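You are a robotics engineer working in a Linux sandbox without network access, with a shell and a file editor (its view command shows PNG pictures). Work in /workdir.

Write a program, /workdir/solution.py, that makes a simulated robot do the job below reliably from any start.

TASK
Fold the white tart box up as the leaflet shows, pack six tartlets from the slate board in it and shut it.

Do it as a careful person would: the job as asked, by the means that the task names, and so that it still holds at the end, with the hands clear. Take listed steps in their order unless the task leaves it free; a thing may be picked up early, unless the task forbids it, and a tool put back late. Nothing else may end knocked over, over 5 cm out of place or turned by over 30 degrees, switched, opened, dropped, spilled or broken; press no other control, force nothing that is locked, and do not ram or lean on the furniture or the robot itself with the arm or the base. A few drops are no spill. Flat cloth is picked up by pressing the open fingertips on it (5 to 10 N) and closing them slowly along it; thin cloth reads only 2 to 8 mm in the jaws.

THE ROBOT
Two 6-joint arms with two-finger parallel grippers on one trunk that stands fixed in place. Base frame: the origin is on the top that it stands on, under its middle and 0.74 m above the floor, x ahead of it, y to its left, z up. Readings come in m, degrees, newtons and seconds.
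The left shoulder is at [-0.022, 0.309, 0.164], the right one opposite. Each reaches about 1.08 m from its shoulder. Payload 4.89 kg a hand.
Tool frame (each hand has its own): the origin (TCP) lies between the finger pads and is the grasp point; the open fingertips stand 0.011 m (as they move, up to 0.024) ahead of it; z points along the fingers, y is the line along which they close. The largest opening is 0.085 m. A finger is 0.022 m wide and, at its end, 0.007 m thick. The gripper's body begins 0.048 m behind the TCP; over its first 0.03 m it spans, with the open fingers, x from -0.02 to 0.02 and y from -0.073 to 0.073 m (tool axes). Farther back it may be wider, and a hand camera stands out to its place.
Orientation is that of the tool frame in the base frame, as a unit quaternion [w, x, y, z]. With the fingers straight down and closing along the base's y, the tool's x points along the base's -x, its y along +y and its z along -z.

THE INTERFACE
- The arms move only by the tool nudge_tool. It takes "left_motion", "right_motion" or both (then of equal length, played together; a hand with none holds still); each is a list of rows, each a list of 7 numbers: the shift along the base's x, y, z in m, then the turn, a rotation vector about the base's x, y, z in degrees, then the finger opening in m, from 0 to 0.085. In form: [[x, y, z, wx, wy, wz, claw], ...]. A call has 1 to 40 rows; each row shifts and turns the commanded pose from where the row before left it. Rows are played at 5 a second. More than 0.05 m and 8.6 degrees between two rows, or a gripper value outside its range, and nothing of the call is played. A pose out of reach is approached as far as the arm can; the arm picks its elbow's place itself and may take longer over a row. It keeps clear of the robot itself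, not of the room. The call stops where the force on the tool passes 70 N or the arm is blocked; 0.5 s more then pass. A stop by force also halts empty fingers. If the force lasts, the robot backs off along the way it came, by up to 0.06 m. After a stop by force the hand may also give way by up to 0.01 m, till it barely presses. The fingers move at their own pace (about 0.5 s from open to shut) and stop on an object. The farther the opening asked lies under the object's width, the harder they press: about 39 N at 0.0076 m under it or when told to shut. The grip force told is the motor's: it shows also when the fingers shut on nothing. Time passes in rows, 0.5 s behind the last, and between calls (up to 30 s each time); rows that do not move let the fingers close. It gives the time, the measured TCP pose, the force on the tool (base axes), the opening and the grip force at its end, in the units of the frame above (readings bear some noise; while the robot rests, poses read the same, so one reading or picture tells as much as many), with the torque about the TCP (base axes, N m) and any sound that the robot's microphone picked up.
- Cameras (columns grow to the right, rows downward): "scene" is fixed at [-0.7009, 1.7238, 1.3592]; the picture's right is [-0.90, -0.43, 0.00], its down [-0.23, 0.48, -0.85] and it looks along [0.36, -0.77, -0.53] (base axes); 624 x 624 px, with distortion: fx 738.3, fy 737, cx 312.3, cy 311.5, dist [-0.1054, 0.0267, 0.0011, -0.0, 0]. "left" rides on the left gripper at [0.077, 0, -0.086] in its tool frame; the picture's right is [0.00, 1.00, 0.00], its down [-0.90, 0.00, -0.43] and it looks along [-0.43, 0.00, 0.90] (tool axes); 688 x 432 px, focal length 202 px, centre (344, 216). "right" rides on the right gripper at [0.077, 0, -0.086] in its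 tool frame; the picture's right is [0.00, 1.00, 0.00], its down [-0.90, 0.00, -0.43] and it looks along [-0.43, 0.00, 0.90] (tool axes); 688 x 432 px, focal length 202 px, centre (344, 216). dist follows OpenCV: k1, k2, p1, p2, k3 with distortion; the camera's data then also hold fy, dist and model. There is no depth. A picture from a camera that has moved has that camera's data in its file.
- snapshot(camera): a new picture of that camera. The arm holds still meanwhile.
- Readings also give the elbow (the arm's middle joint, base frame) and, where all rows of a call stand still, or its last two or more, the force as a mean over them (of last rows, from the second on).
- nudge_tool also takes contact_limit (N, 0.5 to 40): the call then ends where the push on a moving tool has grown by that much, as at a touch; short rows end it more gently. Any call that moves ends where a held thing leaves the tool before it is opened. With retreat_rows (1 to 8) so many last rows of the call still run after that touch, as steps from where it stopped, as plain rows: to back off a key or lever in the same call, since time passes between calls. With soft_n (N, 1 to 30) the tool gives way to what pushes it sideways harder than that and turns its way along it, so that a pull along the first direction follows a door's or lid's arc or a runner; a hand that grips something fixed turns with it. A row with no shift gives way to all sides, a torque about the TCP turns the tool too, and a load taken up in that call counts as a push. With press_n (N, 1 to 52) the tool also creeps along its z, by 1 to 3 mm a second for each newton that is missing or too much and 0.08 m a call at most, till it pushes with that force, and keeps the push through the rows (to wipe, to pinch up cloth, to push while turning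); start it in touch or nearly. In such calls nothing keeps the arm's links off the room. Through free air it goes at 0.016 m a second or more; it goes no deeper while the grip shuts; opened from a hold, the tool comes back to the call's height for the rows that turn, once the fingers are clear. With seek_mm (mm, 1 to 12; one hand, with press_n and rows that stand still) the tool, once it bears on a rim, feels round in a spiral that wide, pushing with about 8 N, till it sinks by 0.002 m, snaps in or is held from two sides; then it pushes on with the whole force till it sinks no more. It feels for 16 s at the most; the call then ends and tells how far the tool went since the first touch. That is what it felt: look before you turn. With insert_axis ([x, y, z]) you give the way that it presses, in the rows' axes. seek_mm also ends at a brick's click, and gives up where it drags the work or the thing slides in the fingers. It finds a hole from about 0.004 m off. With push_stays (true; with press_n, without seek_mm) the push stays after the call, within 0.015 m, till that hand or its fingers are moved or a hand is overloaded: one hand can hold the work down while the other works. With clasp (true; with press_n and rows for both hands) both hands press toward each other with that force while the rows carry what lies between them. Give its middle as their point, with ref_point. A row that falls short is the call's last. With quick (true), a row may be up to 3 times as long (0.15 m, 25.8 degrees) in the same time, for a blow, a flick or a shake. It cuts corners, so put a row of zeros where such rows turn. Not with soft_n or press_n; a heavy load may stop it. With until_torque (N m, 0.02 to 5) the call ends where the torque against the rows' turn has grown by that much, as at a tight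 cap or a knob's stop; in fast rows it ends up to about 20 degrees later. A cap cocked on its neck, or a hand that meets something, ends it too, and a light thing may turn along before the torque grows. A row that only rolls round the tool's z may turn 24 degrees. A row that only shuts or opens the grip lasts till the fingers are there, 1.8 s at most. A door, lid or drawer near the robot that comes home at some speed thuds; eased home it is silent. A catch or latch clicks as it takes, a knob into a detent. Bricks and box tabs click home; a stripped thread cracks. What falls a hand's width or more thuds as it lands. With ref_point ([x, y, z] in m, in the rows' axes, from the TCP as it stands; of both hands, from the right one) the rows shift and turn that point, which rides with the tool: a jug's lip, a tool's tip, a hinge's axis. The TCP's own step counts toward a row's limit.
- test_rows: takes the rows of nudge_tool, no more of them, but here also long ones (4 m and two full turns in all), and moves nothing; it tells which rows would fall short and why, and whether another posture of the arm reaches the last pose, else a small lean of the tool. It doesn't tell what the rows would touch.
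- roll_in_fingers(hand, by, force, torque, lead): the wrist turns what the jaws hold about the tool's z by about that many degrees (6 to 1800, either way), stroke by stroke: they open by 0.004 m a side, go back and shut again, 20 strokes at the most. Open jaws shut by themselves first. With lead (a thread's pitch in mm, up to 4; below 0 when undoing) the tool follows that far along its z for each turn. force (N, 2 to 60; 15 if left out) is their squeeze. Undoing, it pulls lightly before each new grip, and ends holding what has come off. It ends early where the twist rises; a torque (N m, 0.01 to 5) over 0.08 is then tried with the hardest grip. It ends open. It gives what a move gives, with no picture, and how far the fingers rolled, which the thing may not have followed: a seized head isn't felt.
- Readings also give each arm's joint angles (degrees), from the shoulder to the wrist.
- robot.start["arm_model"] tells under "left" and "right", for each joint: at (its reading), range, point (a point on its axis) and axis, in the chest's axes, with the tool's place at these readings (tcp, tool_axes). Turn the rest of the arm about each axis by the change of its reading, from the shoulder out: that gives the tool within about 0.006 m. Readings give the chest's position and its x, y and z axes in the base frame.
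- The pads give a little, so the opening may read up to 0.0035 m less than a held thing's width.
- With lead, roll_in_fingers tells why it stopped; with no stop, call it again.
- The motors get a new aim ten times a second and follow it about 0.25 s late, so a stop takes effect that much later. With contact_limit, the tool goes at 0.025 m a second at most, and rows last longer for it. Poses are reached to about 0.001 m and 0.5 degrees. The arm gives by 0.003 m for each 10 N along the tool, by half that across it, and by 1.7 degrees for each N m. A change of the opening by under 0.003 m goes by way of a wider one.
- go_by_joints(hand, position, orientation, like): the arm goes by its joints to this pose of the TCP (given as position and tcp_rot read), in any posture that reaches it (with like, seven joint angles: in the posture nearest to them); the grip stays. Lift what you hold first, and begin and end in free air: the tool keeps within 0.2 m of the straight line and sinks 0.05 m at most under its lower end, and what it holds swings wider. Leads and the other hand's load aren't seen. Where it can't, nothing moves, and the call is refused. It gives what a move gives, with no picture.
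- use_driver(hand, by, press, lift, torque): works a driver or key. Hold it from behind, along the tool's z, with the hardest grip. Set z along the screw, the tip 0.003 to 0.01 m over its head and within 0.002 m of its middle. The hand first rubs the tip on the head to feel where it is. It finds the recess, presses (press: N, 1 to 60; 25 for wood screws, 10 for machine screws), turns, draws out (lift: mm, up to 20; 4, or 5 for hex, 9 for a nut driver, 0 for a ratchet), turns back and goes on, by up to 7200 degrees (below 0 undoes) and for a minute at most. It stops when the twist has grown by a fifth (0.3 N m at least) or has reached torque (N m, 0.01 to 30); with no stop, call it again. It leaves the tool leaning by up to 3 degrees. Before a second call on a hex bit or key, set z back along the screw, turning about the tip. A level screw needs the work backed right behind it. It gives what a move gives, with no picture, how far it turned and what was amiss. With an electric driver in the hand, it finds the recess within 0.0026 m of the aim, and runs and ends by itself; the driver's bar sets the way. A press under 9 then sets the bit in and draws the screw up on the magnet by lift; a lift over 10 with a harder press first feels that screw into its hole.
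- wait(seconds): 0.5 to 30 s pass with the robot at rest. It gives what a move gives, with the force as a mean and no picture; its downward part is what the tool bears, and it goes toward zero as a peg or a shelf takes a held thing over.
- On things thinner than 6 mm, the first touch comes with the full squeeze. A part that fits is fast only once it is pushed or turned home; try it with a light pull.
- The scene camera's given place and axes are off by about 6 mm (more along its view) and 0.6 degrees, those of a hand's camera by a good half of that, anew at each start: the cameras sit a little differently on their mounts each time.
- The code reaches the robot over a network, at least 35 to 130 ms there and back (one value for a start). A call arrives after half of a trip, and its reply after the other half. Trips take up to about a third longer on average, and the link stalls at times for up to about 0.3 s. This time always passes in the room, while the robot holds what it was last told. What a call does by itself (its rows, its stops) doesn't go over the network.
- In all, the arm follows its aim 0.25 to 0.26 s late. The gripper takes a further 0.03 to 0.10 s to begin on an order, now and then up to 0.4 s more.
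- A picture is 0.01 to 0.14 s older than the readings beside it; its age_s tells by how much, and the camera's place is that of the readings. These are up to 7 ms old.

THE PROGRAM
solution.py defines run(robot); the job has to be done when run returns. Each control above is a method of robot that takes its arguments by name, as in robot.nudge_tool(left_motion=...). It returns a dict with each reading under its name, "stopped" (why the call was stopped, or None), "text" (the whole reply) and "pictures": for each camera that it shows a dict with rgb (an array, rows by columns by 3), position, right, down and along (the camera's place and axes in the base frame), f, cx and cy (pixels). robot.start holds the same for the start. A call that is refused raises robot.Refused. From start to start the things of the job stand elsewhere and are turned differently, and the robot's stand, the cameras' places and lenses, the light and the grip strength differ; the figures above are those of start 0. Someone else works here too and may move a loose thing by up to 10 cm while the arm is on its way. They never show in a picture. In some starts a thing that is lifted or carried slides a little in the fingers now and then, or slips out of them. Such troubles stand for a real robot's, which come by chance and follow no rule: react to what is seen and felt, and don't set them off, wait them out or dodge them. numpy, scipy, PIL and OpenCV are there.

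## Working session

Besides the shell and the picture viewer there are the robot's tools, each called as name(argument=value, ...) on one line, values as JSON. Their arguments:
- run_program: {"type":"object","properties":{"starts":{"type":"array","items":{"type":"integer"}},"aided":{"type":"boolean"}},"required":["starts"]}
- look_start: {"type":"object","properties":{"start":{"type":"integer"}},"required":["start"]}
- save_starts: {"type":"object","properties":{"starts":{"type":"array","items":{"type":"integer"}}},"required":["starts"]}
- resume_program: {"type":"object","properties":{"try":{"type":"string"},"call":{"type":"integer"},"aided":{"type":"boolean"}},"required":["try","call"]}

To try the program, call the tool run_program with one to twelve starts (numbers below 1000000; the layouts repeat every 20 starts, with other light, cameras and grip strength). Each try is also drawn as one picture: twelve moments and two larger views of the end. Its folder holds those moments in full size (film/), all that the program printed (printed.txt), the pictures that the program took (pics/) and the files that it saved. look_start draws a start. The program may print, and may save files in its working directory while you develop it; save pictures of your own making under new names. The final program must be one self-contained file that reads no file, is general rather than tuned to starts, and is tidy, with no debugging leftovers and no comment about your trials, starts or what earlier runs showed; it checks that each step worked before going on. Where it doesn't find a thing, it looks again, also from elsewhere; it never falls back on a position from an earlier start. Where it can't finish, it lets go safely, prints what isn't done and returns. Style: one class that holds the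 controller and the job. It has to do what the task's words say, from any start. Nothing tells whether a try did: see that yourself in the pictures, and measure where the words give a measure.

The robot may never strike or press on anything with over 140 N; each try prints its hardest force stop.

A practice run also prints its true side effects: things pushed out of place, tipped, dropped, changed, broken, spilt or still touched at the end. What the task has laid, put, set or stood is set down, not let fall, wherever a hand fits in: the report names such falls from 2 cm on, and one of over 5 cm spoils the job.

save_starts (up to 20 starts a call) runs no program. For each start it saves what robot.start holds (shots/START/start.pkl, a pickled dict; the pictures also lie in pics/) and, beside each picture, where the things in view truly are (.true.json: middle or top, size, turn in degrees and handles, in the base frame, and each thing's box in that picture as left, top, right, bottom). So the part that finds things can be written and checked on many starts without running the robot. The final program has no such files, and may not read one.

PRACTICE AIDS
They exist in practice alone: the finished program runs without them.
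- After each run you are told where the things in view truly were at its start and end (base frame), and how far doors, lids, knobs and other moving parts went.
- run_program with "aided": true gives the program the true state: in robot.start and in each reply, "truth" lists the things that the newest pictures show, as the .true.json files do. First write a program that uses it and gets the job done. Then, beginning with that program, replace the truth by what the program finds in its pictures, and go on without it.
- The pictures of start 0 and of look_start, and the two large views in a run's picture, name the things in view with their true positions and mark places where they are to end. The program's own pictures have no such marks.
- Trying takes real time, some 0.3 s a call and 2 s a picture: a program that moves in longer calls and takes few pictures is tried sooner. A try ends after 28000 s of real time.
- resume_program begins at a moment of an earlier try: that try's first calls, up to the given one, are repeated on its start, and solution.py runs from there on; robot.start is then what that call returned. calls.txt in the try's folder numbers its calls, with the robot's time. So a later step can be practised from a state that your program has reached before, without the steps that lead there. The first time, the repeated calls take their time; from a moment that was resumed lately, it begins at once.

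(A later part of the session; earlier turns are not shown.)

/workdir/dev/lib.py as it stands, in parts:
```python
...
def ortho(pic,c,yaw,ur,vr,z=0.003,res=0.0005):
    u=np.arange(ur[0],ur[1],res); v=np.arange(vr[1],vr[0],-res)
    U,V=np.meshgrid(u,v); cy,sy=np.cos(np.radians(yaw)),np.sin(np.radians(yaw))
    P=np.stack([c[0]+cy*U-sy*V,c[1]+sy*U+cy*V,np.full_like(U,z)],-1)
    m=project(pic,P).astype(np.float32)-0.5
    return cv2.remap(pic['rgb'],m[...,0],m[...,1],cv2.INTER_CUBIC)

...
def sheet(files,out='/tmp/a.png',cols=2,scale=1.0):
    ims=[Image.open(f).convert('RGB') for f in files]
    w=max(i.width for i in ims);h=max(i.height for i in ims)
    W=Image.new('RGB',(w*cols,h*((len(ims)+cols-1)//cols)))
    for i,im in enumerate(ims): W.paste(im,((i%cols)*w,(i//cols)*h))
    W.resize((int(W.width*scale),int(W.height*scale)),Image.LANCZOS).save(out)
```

```bash
cd /workdir; ls; ls dev runs; cat dev/lib.py; cat dev/model.py; cat solution.py
```

```text
dev
pics
runs
shots
solution.py
start0
dev:
__pycache__
geo.py
lib.py
model.py

runs:
002_start18
003_start11
004_start11
005_start11
006_start11
007_start11
008_start11
009_start4
010_start11
011_start11
012_start11
013_start11
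014_start15
014_start5
014_start7
014_start9
import numpy as np, pickle, json, time
from scipy.spatial.transform import Rotation as Rot
from PIL import Image
np.set_printoptions(precision=4, suppress=True, linewidth=160)

def unit(v):
    v=np.asarray(v,float); return v/np.linalg.norm(v)
def rot(axis,deg):
    return Rot.from_rotvec(unit(axis)*np.radians(deg)).as_matrix()
def frame(z,y):
    z=unit(z); y=np.asarray(y,float); y=unit(y-z*(y@z)); return np.column_stack([np.cross(y,z),y,z])
def frame_zx(z,x):
    z=unit(z); x=np.asarray(x,float); x=unit(x-z*(x@z)); return np.column_stack([x,np.cross(z,x),z])
def q2R(q): return Rot.from_quat([q[1],q[2],q[3],q[0]]).as_matrix()
def R2q(R):
    q=Rot.from_matrix(R).as_quat(); return [float(q[3]),float(q[0]),float(q[1]),float(q[2])]

class Dev:
    def __init__(s,robot):
        s.r=robot; s.last=robot.start; s.cmd={}; s.grip={}; s.n=0
        for h in('left','right'):
            s.cmd[h]=s.pose(h); s.grip[h]=min(0.085,max(0,s.last[h+'_grip_width']))
    def pose(s,h):
        return np.array(s.last[h+'_position'],float), q2R(s.last[h+'_tcp_rot'])
    def show(s,tag=''):
        r=s.last
        print(f"[{tag}] t={r.get('time_s')} stopped={r.get('stopped')}")
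        for h in('left','right'):
            if h+'_position' in r:
                print('   ',h,r[h+'_position'],'F',r.get(h+'_ft_force'),'w',r.get(h+'_grip_width'),'gf',r.get(h+'_gripper_force'),'q',r.get(h+'_joint angles'))
    def rows(s,h,wps,step=0.04,ang=7.5):
        p,R=s.cmd[h]; g=s.grip[h]; out=[]
        for wp in wps:
            p2,R2,g2=wp[:3]
            p2=p if p2 is None else np.asarray(p2,float); R2=R if R2 is None else R2; g2=g if g2 is None else g2
            w=np.degrees(Rot.from_matrix(R2@R.T).as_rotvec()); d=p2-p
            n=wp[3] if len(wp)>3 else 1
            n=max(n,int(np.ceil(np.linalg.norm(d)/step)),int(np.ceil(np.linalg.norm(w)/ang)))
            for k in range(n): out.append([*map(float,d/n),*map(float,w/n),float(g+(g2-g)*(k+1)/n)])
            p,R,g=p2,R2,g2
        return out,(p,R),g
    def move(s,h,wps,step=0.04,ang=7.5,**kw):
        rows,end,g=s.rows(h,wps,step,ang)
        for i in range(0,len(rows),40):
            s.last=s.r.nudge_tool(**{h+'_motion':rows[i:i+40]},**kw); s.n+=1
            if s.last['stopped']:
                s.cmd[h]=s.pose(h); s.grip[h]=g; return s.last
        s.cmd[h]=end; s.grip[h]=g
        return s.last
    def joints(s,h,p,R,like=None):
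        kw={} if like is None else {'like':[float(v) for v in like]}
        s.last=s.r.go_by_joints(hand=h,position=[float(v) for v in p],orientation=R2q(R),**kw); s.n+=1
        s.cmd[h]=s.pose(h); return s.last
    def snap(s,cam,name=None):
        r=s.r.snapshot(camera=cam); s.n+=1
        pic=r['pictures'][cam]
        if name:
            Image.fromarray(pic['rgb']).save(name+'.png')
            pickle.dump(r,open(name+'.pkl','wb'))
        return r

import cv2
def project(pic,P):
    d=np.asarray(P,float)-pic['position']
    x=d@pic['right'];y=d@pic['down'];z=d@pic['along']
    z=np.maximum(z,1e-4); x=x/z;y=y/z
    if 'dist' in pic:
        k1,k2,p1,p2,k3=pic['dist']; r2=x*x+y*y; k=1+k1*r2+k2*r2*r2+k3*r2**3
        x,y=x*k+2*p1*x*y+p2*(r2+2*x*x), y*k+p1*(r2+2*y*y)+2*p2*x*y
    return np.stack([pic['cx']+pic['f']*x,pic['cy']+pic.get('fy',pic['f'])*y],-1)
def ortho(pic,c,yaw,ur,vr,z=0.003,res=0.0005):
    u=np.arange(ur[0],ur[1],res); v=np.arange(vr[1],vr[0],-res)
    U,V=np.meshgrid(u,v); cy,sy=np.cos(np.radians(yaw)),np.sin(np.radians(yaw))
    P=np.stack([c[0]+cy*U-sy*V,c[1]+sy*U+cy*V,np.full_like(U,z)],-1)
    m=project(pic,P).astype(np.float32)-0.5
    return cv2.remap(pic['rgb'],m[...,0],m[...,1],cv2.INTER_CUBIC)

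SHORT={'right side':'RS','left side':'LS','right front ear':'RF','left front ear':'LF','right back ear':'RB','left back ear':'LB','front wall':'FW','wall top':'WT','inner wall':'IW','back wall':'BW','lid':'LID','lid flap':'FL','left lid wing':'LW','right lid wing':'RW'}
def tstr(r):
    o=[]
    for t in r.get('truth',[]):
        n=t['name']
        if n=='white tart box': o.insert(0,f"box{t['centre']} yaw{t['yaw']} tilt{t['tilt']}")
        elif 'now' in t: o.append(f"{SHORT.get(n[15:],n)}={t['now']:.0f}")
    return o[0]+' '+' '.join(sorted(o[1:])) if o else ''
def boxpose(r):
    b=[t for t in r['truth'] if t['name']=='white tart box'][0]
    return np.array([*b['centre'][:2],0.]), b['yaw']
def say(d,tag,h=None):
    r=d.last; s=f"[{tag}] t={r.get('time_s')}"
    if r.get('stopped'): s+=f" STOP({r['stopped'][:60]})"
    for hh in ([h] if h else ('left','right')):
        if hh+'_position' in r: s+=f" {hh[0]}:{r[hh+'_position']} F{r.get(hh+'_ft_force')} w{r.get(hh+'_grip_width')}"
    for k in r:
        if 'sound' in k or 'heard' in k or 'micro' in k: s+=f' {k}:{r[k]}'
    print(s,'|',tstr(r))

def tipdepth(w): return float(np.interp(w,[0,0.02,0.04,0.06,0.085],[0.024,0.0242,0.0225,0.019,0.011]))

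EU,EV,EZ=np.eye(3)
def lean(y,*tilts):
    """hand pointing down with its y along the given box direction, then its top leaned toward each (direction, deg)"""
    R=frame(-EZ,y)
    for dvec,deg in tilts: R=rot(np.cross(EZ,dvec),deg)@R
    return R
class BoxDev(Dev):
    def setbox(s,c=None,yaw=None):
        if c is None: c,yaw=boxpose(s.last)
        s.c=np.array([c[0],c[1],0.]); s.B=rot([0,0,1],yaw)
    def wp(s,tip,R,w,f=0,n=1):
        Rw=s.B@R
        return (s.c+s.B@(np.array(tip,float)/1000)-Rw@np.array([0,f*w/2,tipdepth(w)]),Rw,w,n)
    def tip(s,h,f=0):
        p,R=s.pose(h); w=s.last[h+'_grip_width']
        return np.round(s.B.T@(p+R@np.array([0,f*w/2,tipdepth(w)])-s.c)*1000,1)
    def tell(s,tag,h,f=0,keys=None):
        r=s.last; F=r.get(h+'_mean force',r.get(h+'_ft_force')); F=np.round(s.B.T@F,1)
        ts=tstr(r).split(); ang=[x for x in ts if '=' in x and (keys is None or x.split('=')[0] in keys)]
        extra=[l for l in r['text'].split('\n') if not l.startswith(('left','right','time_s','chest','head pan'))]
        b=[t for t in r['truth'] if t['name']=='white tart box'][0]
        print(f"{s.n}:{tag}",s.tip(h,f),'F',F,'w',r[h+'_grip_width'],' '.join(ang),b['centre'],b['yaw'],b['tilt'],' | '.join(e[:70] for e in extra))
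    def sync(s,h): s.cmd[h]=s.pose(h)
    def hold(s,h,uv,R,N=25):
        s.move(h,[s.wp((*uv,70),R,0),s.wp((*uv,10),R,0)])
        s.move(h,[s.wp((*uv,-5),R,0,n=8)],contact_limit=3)
        s.move(h,[(None,None,0,4)],press_n=N,push_stays=True,insert_axis=[0,0,-1]); s.sync(h)
STILL=(None,None,None,3)
def sheet(files,out='/tmp/a.png',cols=2,scale=1.0):
    ims=[Image.open(f).convert('RGB') for f in files]
    w=max(i.width for i in ims);h=max(i.height for i in ims)
    W=Image.new('RGB',(w*cols,h*((len(ims)+cols-1)//cols)))
    for i,im in enumerate(ims): W.paste(im,((i%cols)*w,(i//cols)*h))
    W.resize((int(W.width*scale),int(W.height*scale)),Image.LANCZOS).save(out)
from lib import *
RANGE=np.array([[-170,170],[-95,112],[2,164],[-66,273],[-170,170],[-175,175]],float)
MIR=np.diag([1.,-1,1])
def ik(side,p,R,flip=1):
    """side +1 left, -1 right. returns q (6, deg), key points dict or None"""
    if side<0: p=MIR@p; R=MIR@R@MIR
    b=np.array([0.06,0.42,0.164]); a=R[:,2]; w=p-0.242*a; d=w-b; rho=np.hypot(d[0],d[1])
    if rho<0.135: return None
    phi=np.arctan2(d[1],d[0])+np.arcsin(0.134/rho)
    f=np.array([np.cos(phi),np.sin(phi),0]); n=np.array([-f[1],f[0],0])
    e=np.cross(a,n)
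    if np.linalg.norm(e)<1e-6: return None
    e=flip*unit(e); w1=w-0.1*e
    r,h=(w1-b)@f,w1[2]-b[2]; L=np.hypot(r,h)
    c3=(L*L-0.425**2-0.392**2)/(2*0.425*0.392)
    if abs(c3)>1: return None
    q3=np.arccos(c3); q2=np.arctan2(r,h)-np.arctan2(0.392*np.sin(q3),0.425+0.392*np.cos(q3))
    q4=np.degrees(q2+q3-np.arctan2(e@f,e[2]))+90; q4=(q4+76)%360-76
    q5=np.degrees(np.arctan2(a@np.cross(n,e),a@n)); 
    q6=np.degrees(np.arctan2(-R[:,0]@np.cross(-a,e),-R[:,0]@e))
    q=np.array([-np.degrees(phi),np.degrees(q2),np.degrees(q3),q4,q5,q6])
    S=b-0.138*n; E=S+0.425*(np.sin(q2)*f+np.cos(q2)*EZ)
    caps=[(b*[1,1,0]+[0,0,0.03],b+[0,0,0.02],0.07),(b,S-0.01*n,0.06),(S,E,0.055),(E-0.01*n,E+0.131*n,0.06),
          (E+0.131*n,w1+0.127*n,0.042),(w1+0.145*n,w1,0.042),(w1-0.015*e,w,0.042),(w-0.015*a,p-0.11*a,0.04)]
    if side<0: caps=[(MIR@x,MIR@y,r) for x,y,r in caps]
    return q,caps
def handcaps(p,R,w):
    t=tipdepth(w); T=lambda x,y,z: p+R@np.array([x,y,z])
    out=[]
    ky=0.054+0.015*w/0.085; kz=-0.067-0.018*(w/0.085)**1.3
    for s in(1,-1):
        out+=[(T(0,s*(w/2+0.004),t-0.009),T(0,s*(w/2+0.006),t-0.04),0.0095),(T(0,s*(w/2+0.021),t-0.052),T(0,s*(ky-0.004),kz),0.013)]
    out+=[(T(0,0,-0.07),T(0,0,-0.1),0.03),(T(0.083,0,-0.1),T(0.04,0,-0.12),0.018),(T(-0.04,0,-0.095),T(-0.04,0,-0.115),0.018)]
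    return out
def spheres(caps):
    P=[];Rr=[];I=[]
    for i,(x,y,r) in enumerate(caps):
        k=max(2,int(np.linalg.norm(y-x)/(0.7*r))+2)
        P.append(np.linspace(x,y,k));Rr+= [r]*k; I+=[i]*k
    return np.vstack(P),np.array(Rr),np.array(I)
def gap(A,B):
    D=np.linalg.norm(A[0][:,None]-B[0][None],axis=2)-A[1][:,None]-B[1][None]
    i,j=np.unravel_index(D.argmin(),D.shape); return D[i,j],A[2][i],B[2][j]
import sys,os
sys.path.insert(0,'/workdir/dev')
from lib import *
def run(robot):
    d=Dev(robot)
    for h,s in(('left',1),('right',-1)):
        p=d.cmd[h][0]; d.move(h,[([p[0],p[1],0.38],None,None)])
    for h,s in(('left',1),('right',-1)) if abs(d.cmd['left'][0][1])<0.2 else (('right',-1),('left',1)):
        d.move(h,[([0.27,s*0.16,0.36],lean(s*EU*-1),0.085)]); 
    for h in('left','right'):
        r=d.snap(h,h); 
    d.snap('scene','scene')
    print(d.last.get('head pan, tilt'),[ (t['centre'],t['yaw']) for t in r['truth'] if 'leaflet' in t['name']])
```

View /workdir/start0/pics/000_scene.png

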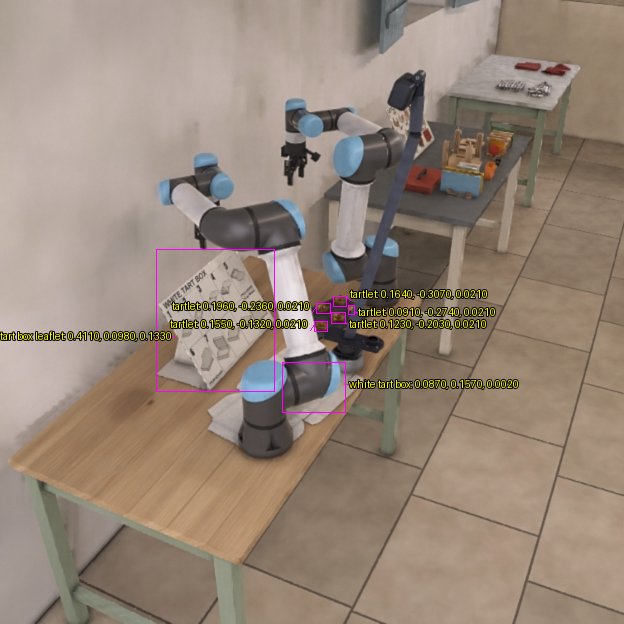

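```bash
cd /workdir; python3 -c "
import sys; sys.path.insert(0,'dev')
from lib import *
sheet([f'runs/014_start{s}/{c}.png' for s in (5,7,9,15) for c in ('left','right')],'/tmp/a.png',cols=2)
sheet([f'runs/014_start{s}/scene.png' for s in (5,7,9,15)],'/tmp/b.png',cols=2)
"; cat dev/geo.py | head -50
```

```text
import json,numpy as np,collections
acc=collections.defaultdict(lambda: collections.defaultdict(list))
for i in range(20):
    T={}
    for c in ('scene','left','right'):
        for t in json.load(open(f'shots/{i}/pics/000_{c}.true.json'))['things']: T[t['name']]=t
    b=T['white tart box']; c=np.array(b['centre'][:2]); yaw=np.radians(b['yaw'])
    ax=[t for t in T.values() if 'axis' in t]
    R=np.array([[np.cos(yaw),-np.sin(yaw)],[np.sin(yaw),np.cos(yaw)]])
    for t in ax:
        for k in('centre','pivot'): acc[t['name']][k].append(R.T@(np.array(t[k][:2])-c))
        if 'handles' in t: acc[t['name']]['h'].append(R.T@(np.array(t['handles'][0][:2])-c))
for n,a in acc.items(): print(n,len(a['centre']),{k:np.round(np.mean(v,0)*1000,1).tolist() for k,v in a.items()})
```

View /tmp/a.png

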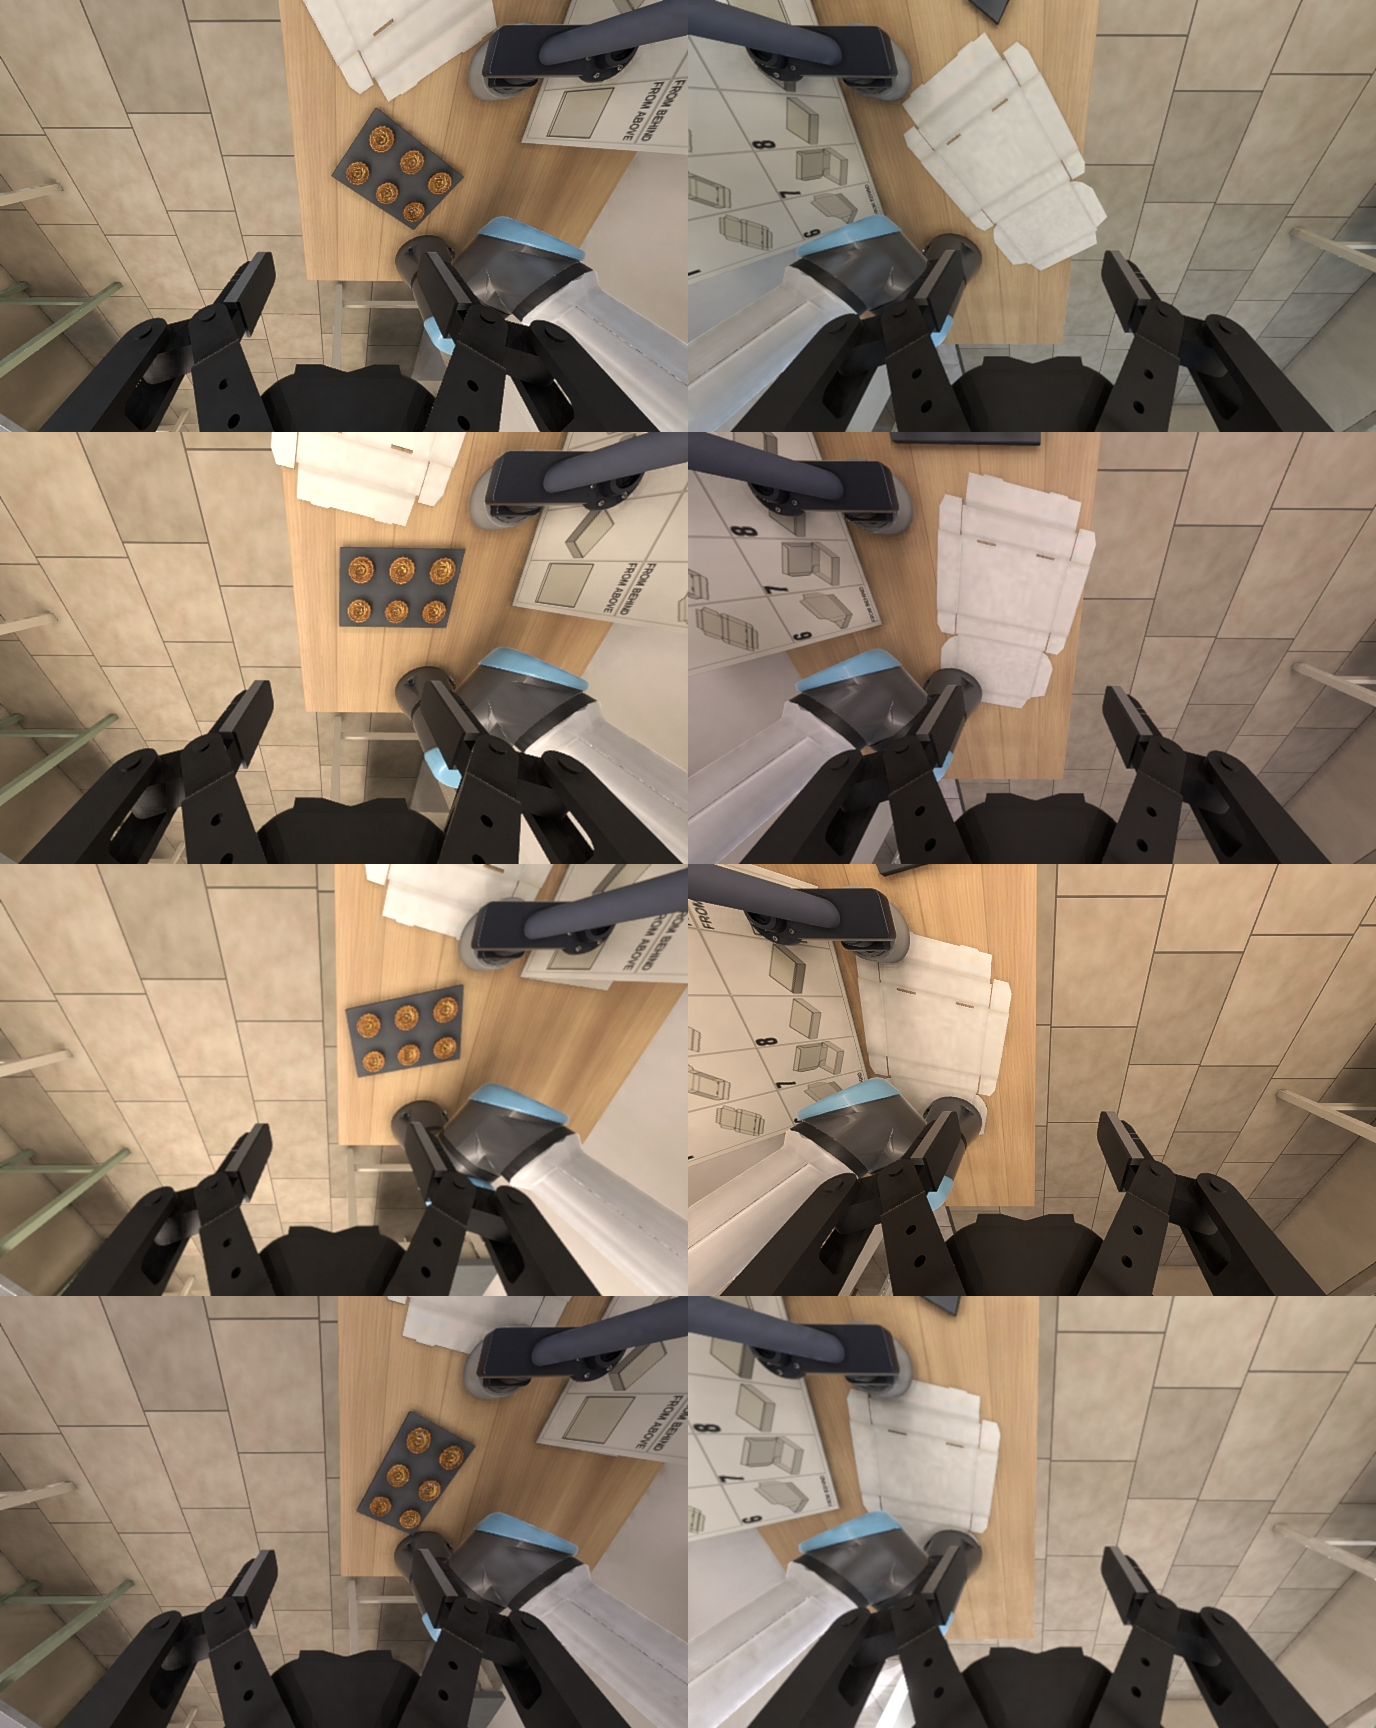

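View /tmp/b.png

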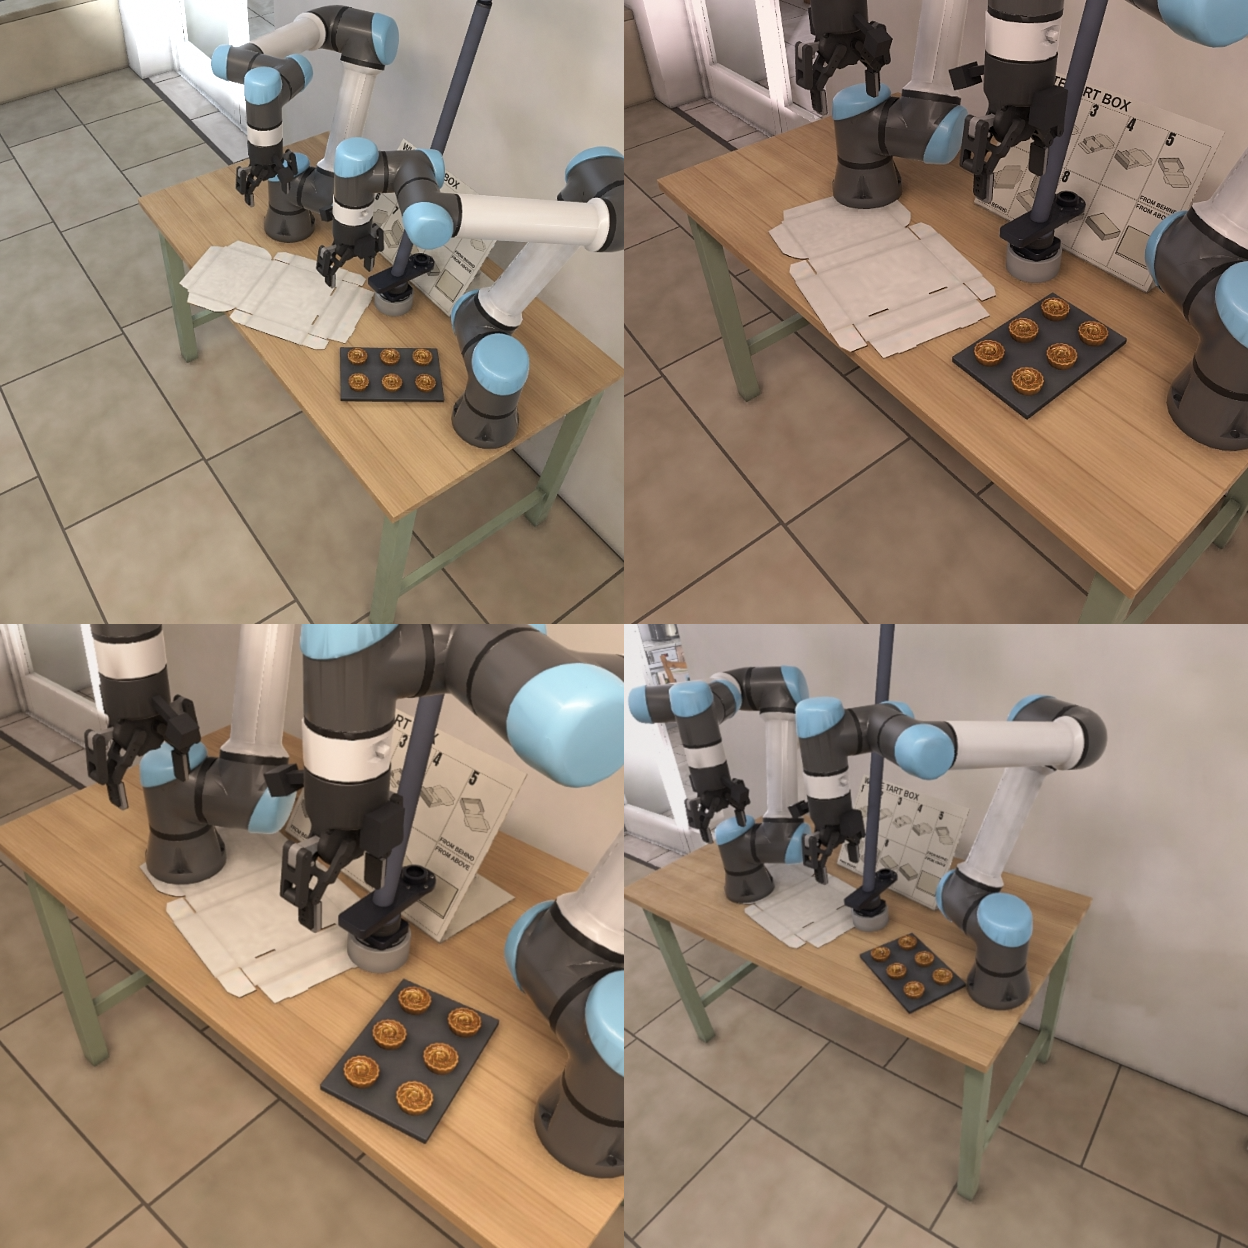

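```bash
cd /workdir; cat > /tmp/o.py <<'E'
import sys; sys.path.insert(0,'/workdir/dev')
from lib import *
ims=[]
for s in (5,7,9,15):
    r=pickle.load(open(f'runs/014_start{s}/right.pkl','rb')); pic=r['pictures']['right']
    im=ortho(pic,(0,0),0,(-0.2,0.5),(-0.7,0.1),z=0,res=0.0015).copy()
    for x in np.arange(-0.2,0.5,0.1):
        X=int((x+0.2)/0.0015); cv2.line(im,(X,0),(X,600),(0,0,255),1); cv2.putText(im,f'{x:.1f}',(X+2,12),0,0.4,(255,0,0),1)
    for y in np.arange(-0.7,0.1,0.1):
        Y=int((0.1-y)/0.0015); cv2.line(im,(0,Y),(600,Y),(0,0,255),1); cv2.putText(im,f'{y:.1f}',(2,Y-2),0,0.4,(255,0,0),1)
    ims.append(im)
Image.fromarray(np.vstack([np.hstack(ims[:2]),np.hstack(ims[2:])])).save('/tmp/a.png')
E
python3 /tmp/o.py; python3 - <<'E'
import json,pickle
for i in range(20):
    T={}
    for c in ('scene','left','right'):
        for t in json.load(open(f'/workdir/shots/{i}/pics/000_{c}.true.json'))['things']: T[t['name']]=t
    b=T['white tart box']; L=[t for n,t in T.items() if 'leaflet' in n]; S=[t for n,t in T.items() if 'slate' in n]
    print(i,b['centre'][:2],b['yaw'],'L',[(t['centre'][:2],t['yaw']) for t in L],'S',[(t.get('centre',t.get('top'))[:2],t['yaw']) for t in S])
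E
```

```text
0 [0.087, 0.157] -10.0 L [([0.411, 0.098], -89.0)] S []
1 [0.157, 0.199] -21.0 L [([0.468, 0.132], -105.0)] S []
2 [0.143, 0.156] 10.0 L [([0.455, 0.104], -106.0)] S [([0.093, -0.181], -91.0)]
3 [0.054, 0.173] 10.0 L [([0.38, 0.124], -96.0)] S []
4 [0.15, 0.184] -12.0 L [([0.506, 0.126], -88.0)] S []
5 [0.198, -0.152] -148.0 L [] S [([0.157, 0.194], -124.0)]
6 [0.124, 0.158] 8.0 L [([0.448, 0.161], -71.0)] S [([0.227, -0.255], 5.0)]
7 [0.221, -0.149] 168.0 L [] S []
8 [0.148, 0.172] -8.0 L [([0.424, 0.191], -96.0)] S []
9 [0.058, -0.185] 167.0 L [] S [([0.129, 0.176], 101.0)]
10 [0.159, 0.144] 9.0 L [([0.465, 0.204], -90.0)] S []
11 [0.188, 0.133] 9.0 L [([0.506, 0.109], -94.0)] S [([0.154, -0.213], 33.0)]
12 [0.183, 0.138] 10.0 L [([0.465, 0.075], -89.0)] S [([0.155, -0.18], -68.0)]
13 [0.066, 0.167] -11.0 L [([0.451, 0.106], -95.0)] S [([0.147, -0.192], -79.0)]
14 [0.064, 0.187] 5.0 L [([0.397, 0.228], -92.0)] S [([0.243, -0.181], 77.0)]
15 [0.033, -0.199] 168.0 L [] S []
16 [0.177, 0.167] -9.0 L [([0.489, 0.089], -82.0)] S [([0.163, -0.223], -124.0)]
17 [0.075, 0.191] 6.0 L [([0.514, 0.126], -88.0)] S []
18 [0.103, 0.169] -9.0 L [([0.512, 0.021], -93.0)] S [([0.172, -0.175], 78.0)]
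19 [0.153, 0.152] -4.0 L [([0.415, 0.105], -92.0)] S []
```

View /tmp/a.png

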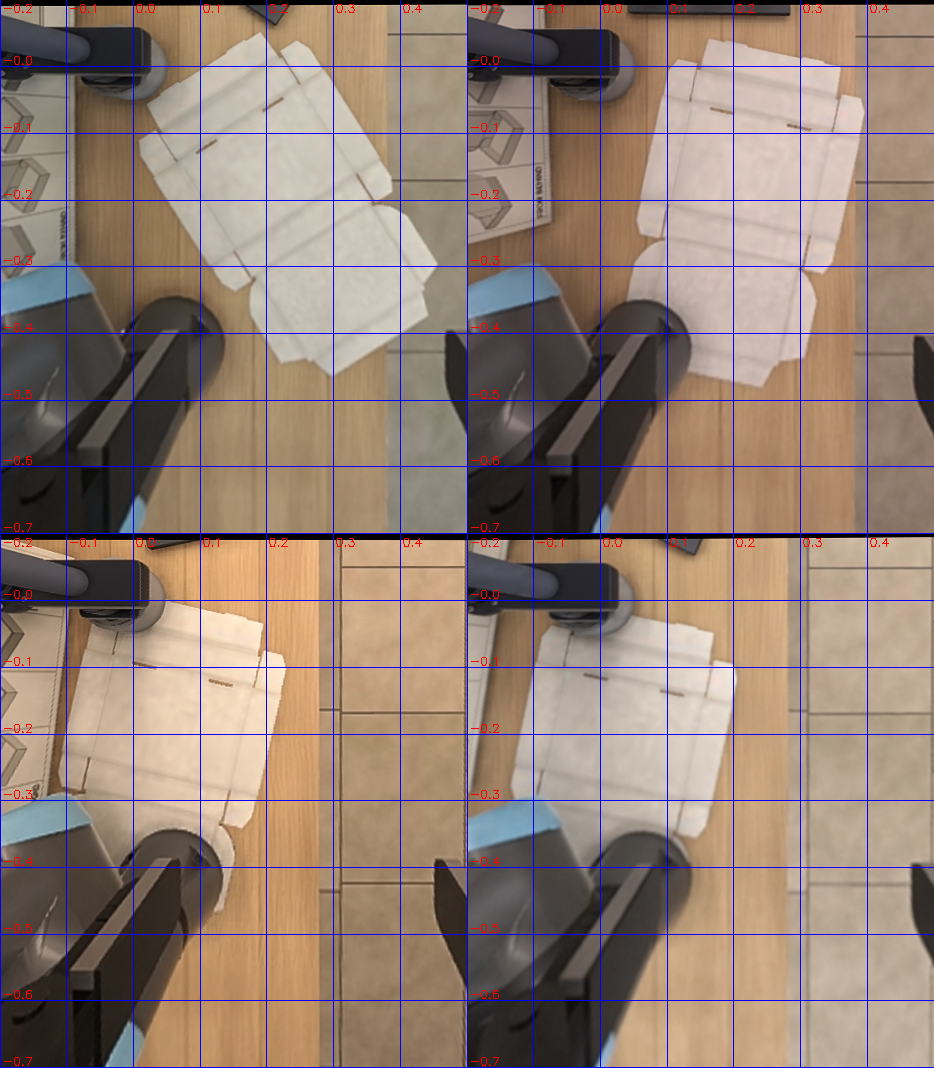

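```bash
cd /workdir; for r in 005 006 007 008 009; do echo == $r; head -c 1500 runs/${r}_*/printed.txt; echo; done; cat runs/009*/calls.txt | cut -c1-200 | head -30
```

```text
== 005
[touch box] t=10.2 STOP(stopped in row 5 (right hand): the force on the tool changed) r:[0.1947, 0.0848, 0.0264] F[0.6, 0.0, 0.7] w0.0001 | box[0.188, 0.133, 0.002] yaw9.0 tilt0 BW=0 FW=0 IW=-0 LF=0 LS=0 RB=0 RF=0 RS=0 WT=-0
[press] t=11.6 r:[0.1947, 0.0846, 0.0246] F[-5.0, -5.0, 26.2] w0.0001 | box[0.188, 0.133, 0.002] yaw9.0 tilt0 BW=0 FW=0 IW=-0 LF=0 LS=0 RB=0 RF=0 RS=0 WT=-0
[table] t=17.3 STOP(stopped in row 8 (left hand): the force on the tool changed ) l:[0.2995, 0.1785, 0.0156] F[-0.5, 0.4, -0.1] w0.0853 | box[0.189, 0.134, 0.002] yaw9.0 tilt0 BW=0 FW=0 IW=-0 LF=0 LS=0 RB=0 RF=0 RS=0 WT=-0
[0.1582 0.0281 0.0002]
[edge] t=19.4 STOP(stopped in row 4 (left hand): the force on the tool changed ) l:[0.2982, 0.1807, 0.0157] F[-0.1, 0.7, -0.3] w0.0853 | box[0.189, 0.134, 0.002] yaw9.0 tilt0 BW=0 FW=0 IW=-0 LF=0 LS=0 RB=0 RF=0 RS=0 WT=-0
[0.1573 0.0305 0.0003]
[arc 0] t=21.0 l:[0.2973, 0.1802, 0.0165] F[0.1, -0.1, 0.2] w0.0853 | box[0.189, 0.134, 0.002] yaw9.0 tilt0 BW=0 FW=0 IW=-0 LF=0 LS=0 RB=0 RF=0 RS=0 WT=-0
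[-0.05, -0.07, 0.02]
[arc 3] t=22.6 l:[0.2974, 0.1802, 0.0185] F[0.0, 0.9, -1.0] w0.0853 | box[0.189, 0.134, 0.002] yaw9.0 tilt0 BW=0 FW=0 IW=-0 LF=0 LS=0 RB=0 RF=0 RS=0 WT=-0
[0.11, -0.04, -0.15]
[arc 6] t=24.4 l:[0.2967, 0.1804, 0.0202] F[-0.2, 0.6, 0.1] w0.0853 | box[0.189, 0.134, 0.002] yaw9.0 tilt0 BW=0 FW=0 IW=-0 LF=0 LS=0 RB=0 RF=0 RS=0 WT=-0
[0.03, 0.11, -0.17]
[arc 10] t=26.0 l:[0.2966, 0.1805, 0.0243] F[0.0, -1.4, 0.3] w0.0853 | box[0.189, 0.134, 0.002] yaw9
== 006
start [157.5  27.1   0.5] None 0.0853 STOP box[0.189, 0.133, 0.002] yaw9.0 tilt0 BW=0 FW=0 IW=-0 LF=0 LS=0 RB=0 RF=0 RS=0 WT=-0
up [158.2  30.6   1.4] None 0.0853 None box[0.189, 0.133, 0.002] yaw9.0 tilt0 BW=0 FW=0 IW=-0 LF=0 LS=0 RB=0 RF=0 RS=0 WT=-0
edge [151.   30.9   0.9] None 0.0853 STOP box[0.189, 0.134, 0.002] yaw9.0 tilt0 BW=0 FW=0 IW=-0 LF=0 LS=0 RB=0 RF=0 RS=1 WT=-0
arc 0 [150.9  30.9   1.1] [3.45, 2.45, -0.45] 0.0853 None box[0.189, 0.134, 0.002] yaw9.0 tilt0 BW=0 FW=0 IW=-0 LF=0 LS=0 RB=0 RF=0 RS=1 WT=-0
arc 3 [150.8  30.7   3.1] [2.78, 0.7, -1.0] 0.0853 None box[0.189, 0.134, 0.002] yaw9.0 tilt0 BW=0 FW=0 IW=-0 LF=0 LS=0 RB=0 RF=0 RS=4 WT=-0
arc 6 [150.6  31.    4.8] [3.1, 0.05, -1.64] 0.0853 None box[0.189, 0.134, 0.002] yaw9.0 tilt0 BW=0 FW=0 IW=-0 LF=0 LS=0 RB=0 RF=0 RS=5 WT=-0
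arc 10 [149.3  30.4   8.3] [0.01, -0.07, -0.17] 0.0853 None box[0.189, 0.134, 0.002] yaw9.0 tilt0 BW=0 FW=0 IW=-0 LF=0 LS=0 RB=0 RF=0 RS=0 WT=-0
arc 20 [148.1  30.8  15.6] [-0.16, -0.27, 0.27] 0.0853 None box[0.189, 0.134, 0.002] yaw9.0 tilt0 BW=0 FW=0 IW=-0 LF=0 LS=0 RB=0 RF=0 RS=0 WT=-0
arc 30 [144.7  30.6  22. ] [0.04, 0.34, 0.13] 0.0853 None box[0.189, 0.134, 0.002] yaw9.0 tilt0 BW=0 FW=0 IW=-0 LF=0 LS=0 RB=0 RF=0 RS=0 WT=-0

== 007
edge 20.2 [151.   30.7   0.8] None STOP ['RB=0', 'RF=0', 'RS=1'] [0.189 0.134]
arc 0 21.8 [150.9  30.8   1.7] [ 7.   1.5 -0.5] None ['RB=0', 'RF=0', 'RS=2'] [0.189 0.134]
arc 5 23.4 [150.5  30.8   4.8] [ 6.1  2.  -1.3] None ['RB=0', 'RF=0', 'RS=6'] [0.189 0.134]
arc 10 25.0 [150.   30.9   7.4] [ 5.4 -1.  -1.8] None ['RB=0', 'RF=0', 'RS=9'] [0.189 0.134]
arc 15 26.7 [147.9  30.5  11.7] [-0.1  0.2 -0.2] None ['RB=0', 'RF=0', 'RS=0'] [0.189 0.134]
arc 20 28.3 [146.8  30.4  15.6] [-0.1  0.1 -0. ] None ['RB=0', 'RS=0'] [0.189 0.134]
arc 30 29.9 [144.1  30.7  21. ] [ 0.2 -0.4  0.1] None ['RB=0', 'RS=0'] [0.189 0.134]
arc 45 31.6 [137.4  30.   29.6] [0.2 0.  0.1] None ['RB=0', 'RS=0'] [0.189 0.134]
release 33.4 [150.3  30.5  30.3] [-0.4  0.2  0. ] None ['RB=0', 'RS=0'] [0.189 0.134]
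push 35.8 [130.8  29.7   9.6] [-0.2 -0.4  0.2] None ['RB=0', 'RS=0'] [0.189 0.134]
release 37.8 [151.   31.5  19.9] [-0.   0.4 -0.1] None ['RB=0', 'RS=0'] [0.189 0.134]
wait 43.4 [151.   31.5  19.9] [-0.   0.1 -0.1] None ['RB=0', 'RS=0'] [0.189 0.134]
push 90 45.8 [107.4  30.1  23.8] [-0.2 -0.2 -0.3] None ['RB=0', 'RS=0'] [0.189 0.134]
release 47.9 [149.3  30.   18. ] [-0.   0.1  0.2] None ['RB=0', 'RF=0', 'RS=0'] [0.189 0.134]
wait 53.5 [149.2  30.   18. ] [ 0.1 -0.1 -0.1] None ['RB=0', 'RF=0', 'RS=0'] [0.189 0.134]
push 110 55.9 [100.   30.1  24.4] [ 0.3  0.1 -0.4] None ['RB=0', 'RS=0'] [0.189 0.134]
release 57.9 [148.9  30.4  19.2] [0.  0.2 0.2] None ['RB=0', 'RS=0'] [0.189 0.134]
wait 63.5 [148.9  30
== 008
edge 20.2 [151.   30.7   0.8] None STOP ['RB=0', 'RF=0', 'RS=1'] [0.189 0.134]
arc 0 21.8 [150.8  30.8   1.9] [ 7.2  1.6 -0.5] None ['RB=0', 'RF=0', 'RS=2'] [0.189 0.134]
arc 5 23.4 [150.1  30.8   6.1] [11.1  1.1 -0.9] None ['RB=0', 'RF=0', 'RS=8'] [0.189 0.134]
arc 10 25.0 [148.9  31.3   8.9] [14.7  3.4 -0.4] None ['RB=0', 'RF=0', 'RS=11'] [0.188 0.134]
arc 15 26.7 [147.4  31.5  13.6] [13.6  3.2 -0.5] None ['RB=0', 'RF=0', 'RS=17'] [0.188 0.134]
arc 20 28.3 [145.9  31.4  17.7] [12.   4.1  0.2] None ['RB=0', 'RF=0', 'RS=23'] [0.188 0.134]
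arc 25 29.9 [144.3  31.4  20.9] [10.8  4.1  0.4] None ['RB=0', 'RF=0', 'RS=27'] [0.188 0.134]
arc 30 31.6 [144.   31.1  21.5] [12.4  6.2  2.2] None ['RB=0', 'RF=0', 'RS=28'] [0.188 0.134]
arc 36 33.2 [142.5  31.1  23.6] [17.3  6.1  5.2] None ['RB=0', 'RF=0', 'RS=31'] [0.188 0.133]
in 34.8 [138.3  31.3  27.3] [24.8  8.2 13.5] None ['RB=0', 'RF=0', 'RS=37'] [0.186 0.133]
in 36.4 [133.8  31.3  31.2] [27.8  9.  20.5] None ['RB=0', 'RF=0', 'RS=44'] [0.186 0.133]
release 38.2 [150.   29.5  14.3] [ 0.3 -0.  -0.1] None ['RB=0', 'RF=0', 'RS=19'] [0.187 0.133]
push 90 40.6 [109.3  28.9  25. ] [ 0.3 -0.  -0.2] None ['RB=0', 'RS=18'] [0.187 0.133]
release 42.7 [152.   30.5  20.2] [ 0.4 -0.   0.4] None ['RB=0', 'RF=0', 'RS=18'] [0.187 0.133]
wait 48.3 [152.   30.5  20.2] [0.1 0.1 0.1] None ['RB=0', 'RF=0', 'RS=18'] [0.187 0.133]
push 110 50.7 [99.4 28.8 23.8] [-0.1 -0.1  0. ] None ['RB=0', 'RS=18'] [0.187 0.134]
release 52.7 [149.3  29.4  20.6] [0.2 0.  
== 009
every row is in reach
every row is in reach
[] t=9.1 stopped=None
    left [0.2996, -0.001, 0.2299] F [-0.7, -0.2, 0.1] w 0.0853 gf 0.1 q [15.4, -8.8, 0.0, 147.0, 166.5, 30.8, -58.1]
    right [0.2991, -0.2207, 0.1588] F [-0.3, -0.5, -1.5] w 0.0851 gf 0.0 q [14.3, -25.5, 0.0, 137.5, 112.1, 90.0, 14.4]
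[] t=12.4 stopped=None
    left [0.2996, -0.0009, 0.23] F [0.2, 0.3, -0.6] w 0.0853 gf 0.1 q [15.4, -8.8, 0.0, 147.0, 166.5, 30.8, -58.1]
    right [0.2997, -0.2204, 0.1596] F [0.3, 0.3, -0.8] w 0.0851 gf 0.1 q [14.4, -25.1, 0.0, 137.1, 111.8, 90.1, 104.5]

1 3.2 s nudge_tool
2 5.1 s nudge_tool
3 5.2 s test_rows
4 5.3 s test_rows
5 9.1 s nudge_tool
6 9.2 s snapshot
7 12.4 s nudge_tool
8 12.6 s snapshot
9 14.6 s nudge_tool
10 14.7 s snapshot
11 16.3 s nudge_tool
12 16.4 s snapshot
13 16.7 s snapshot
```

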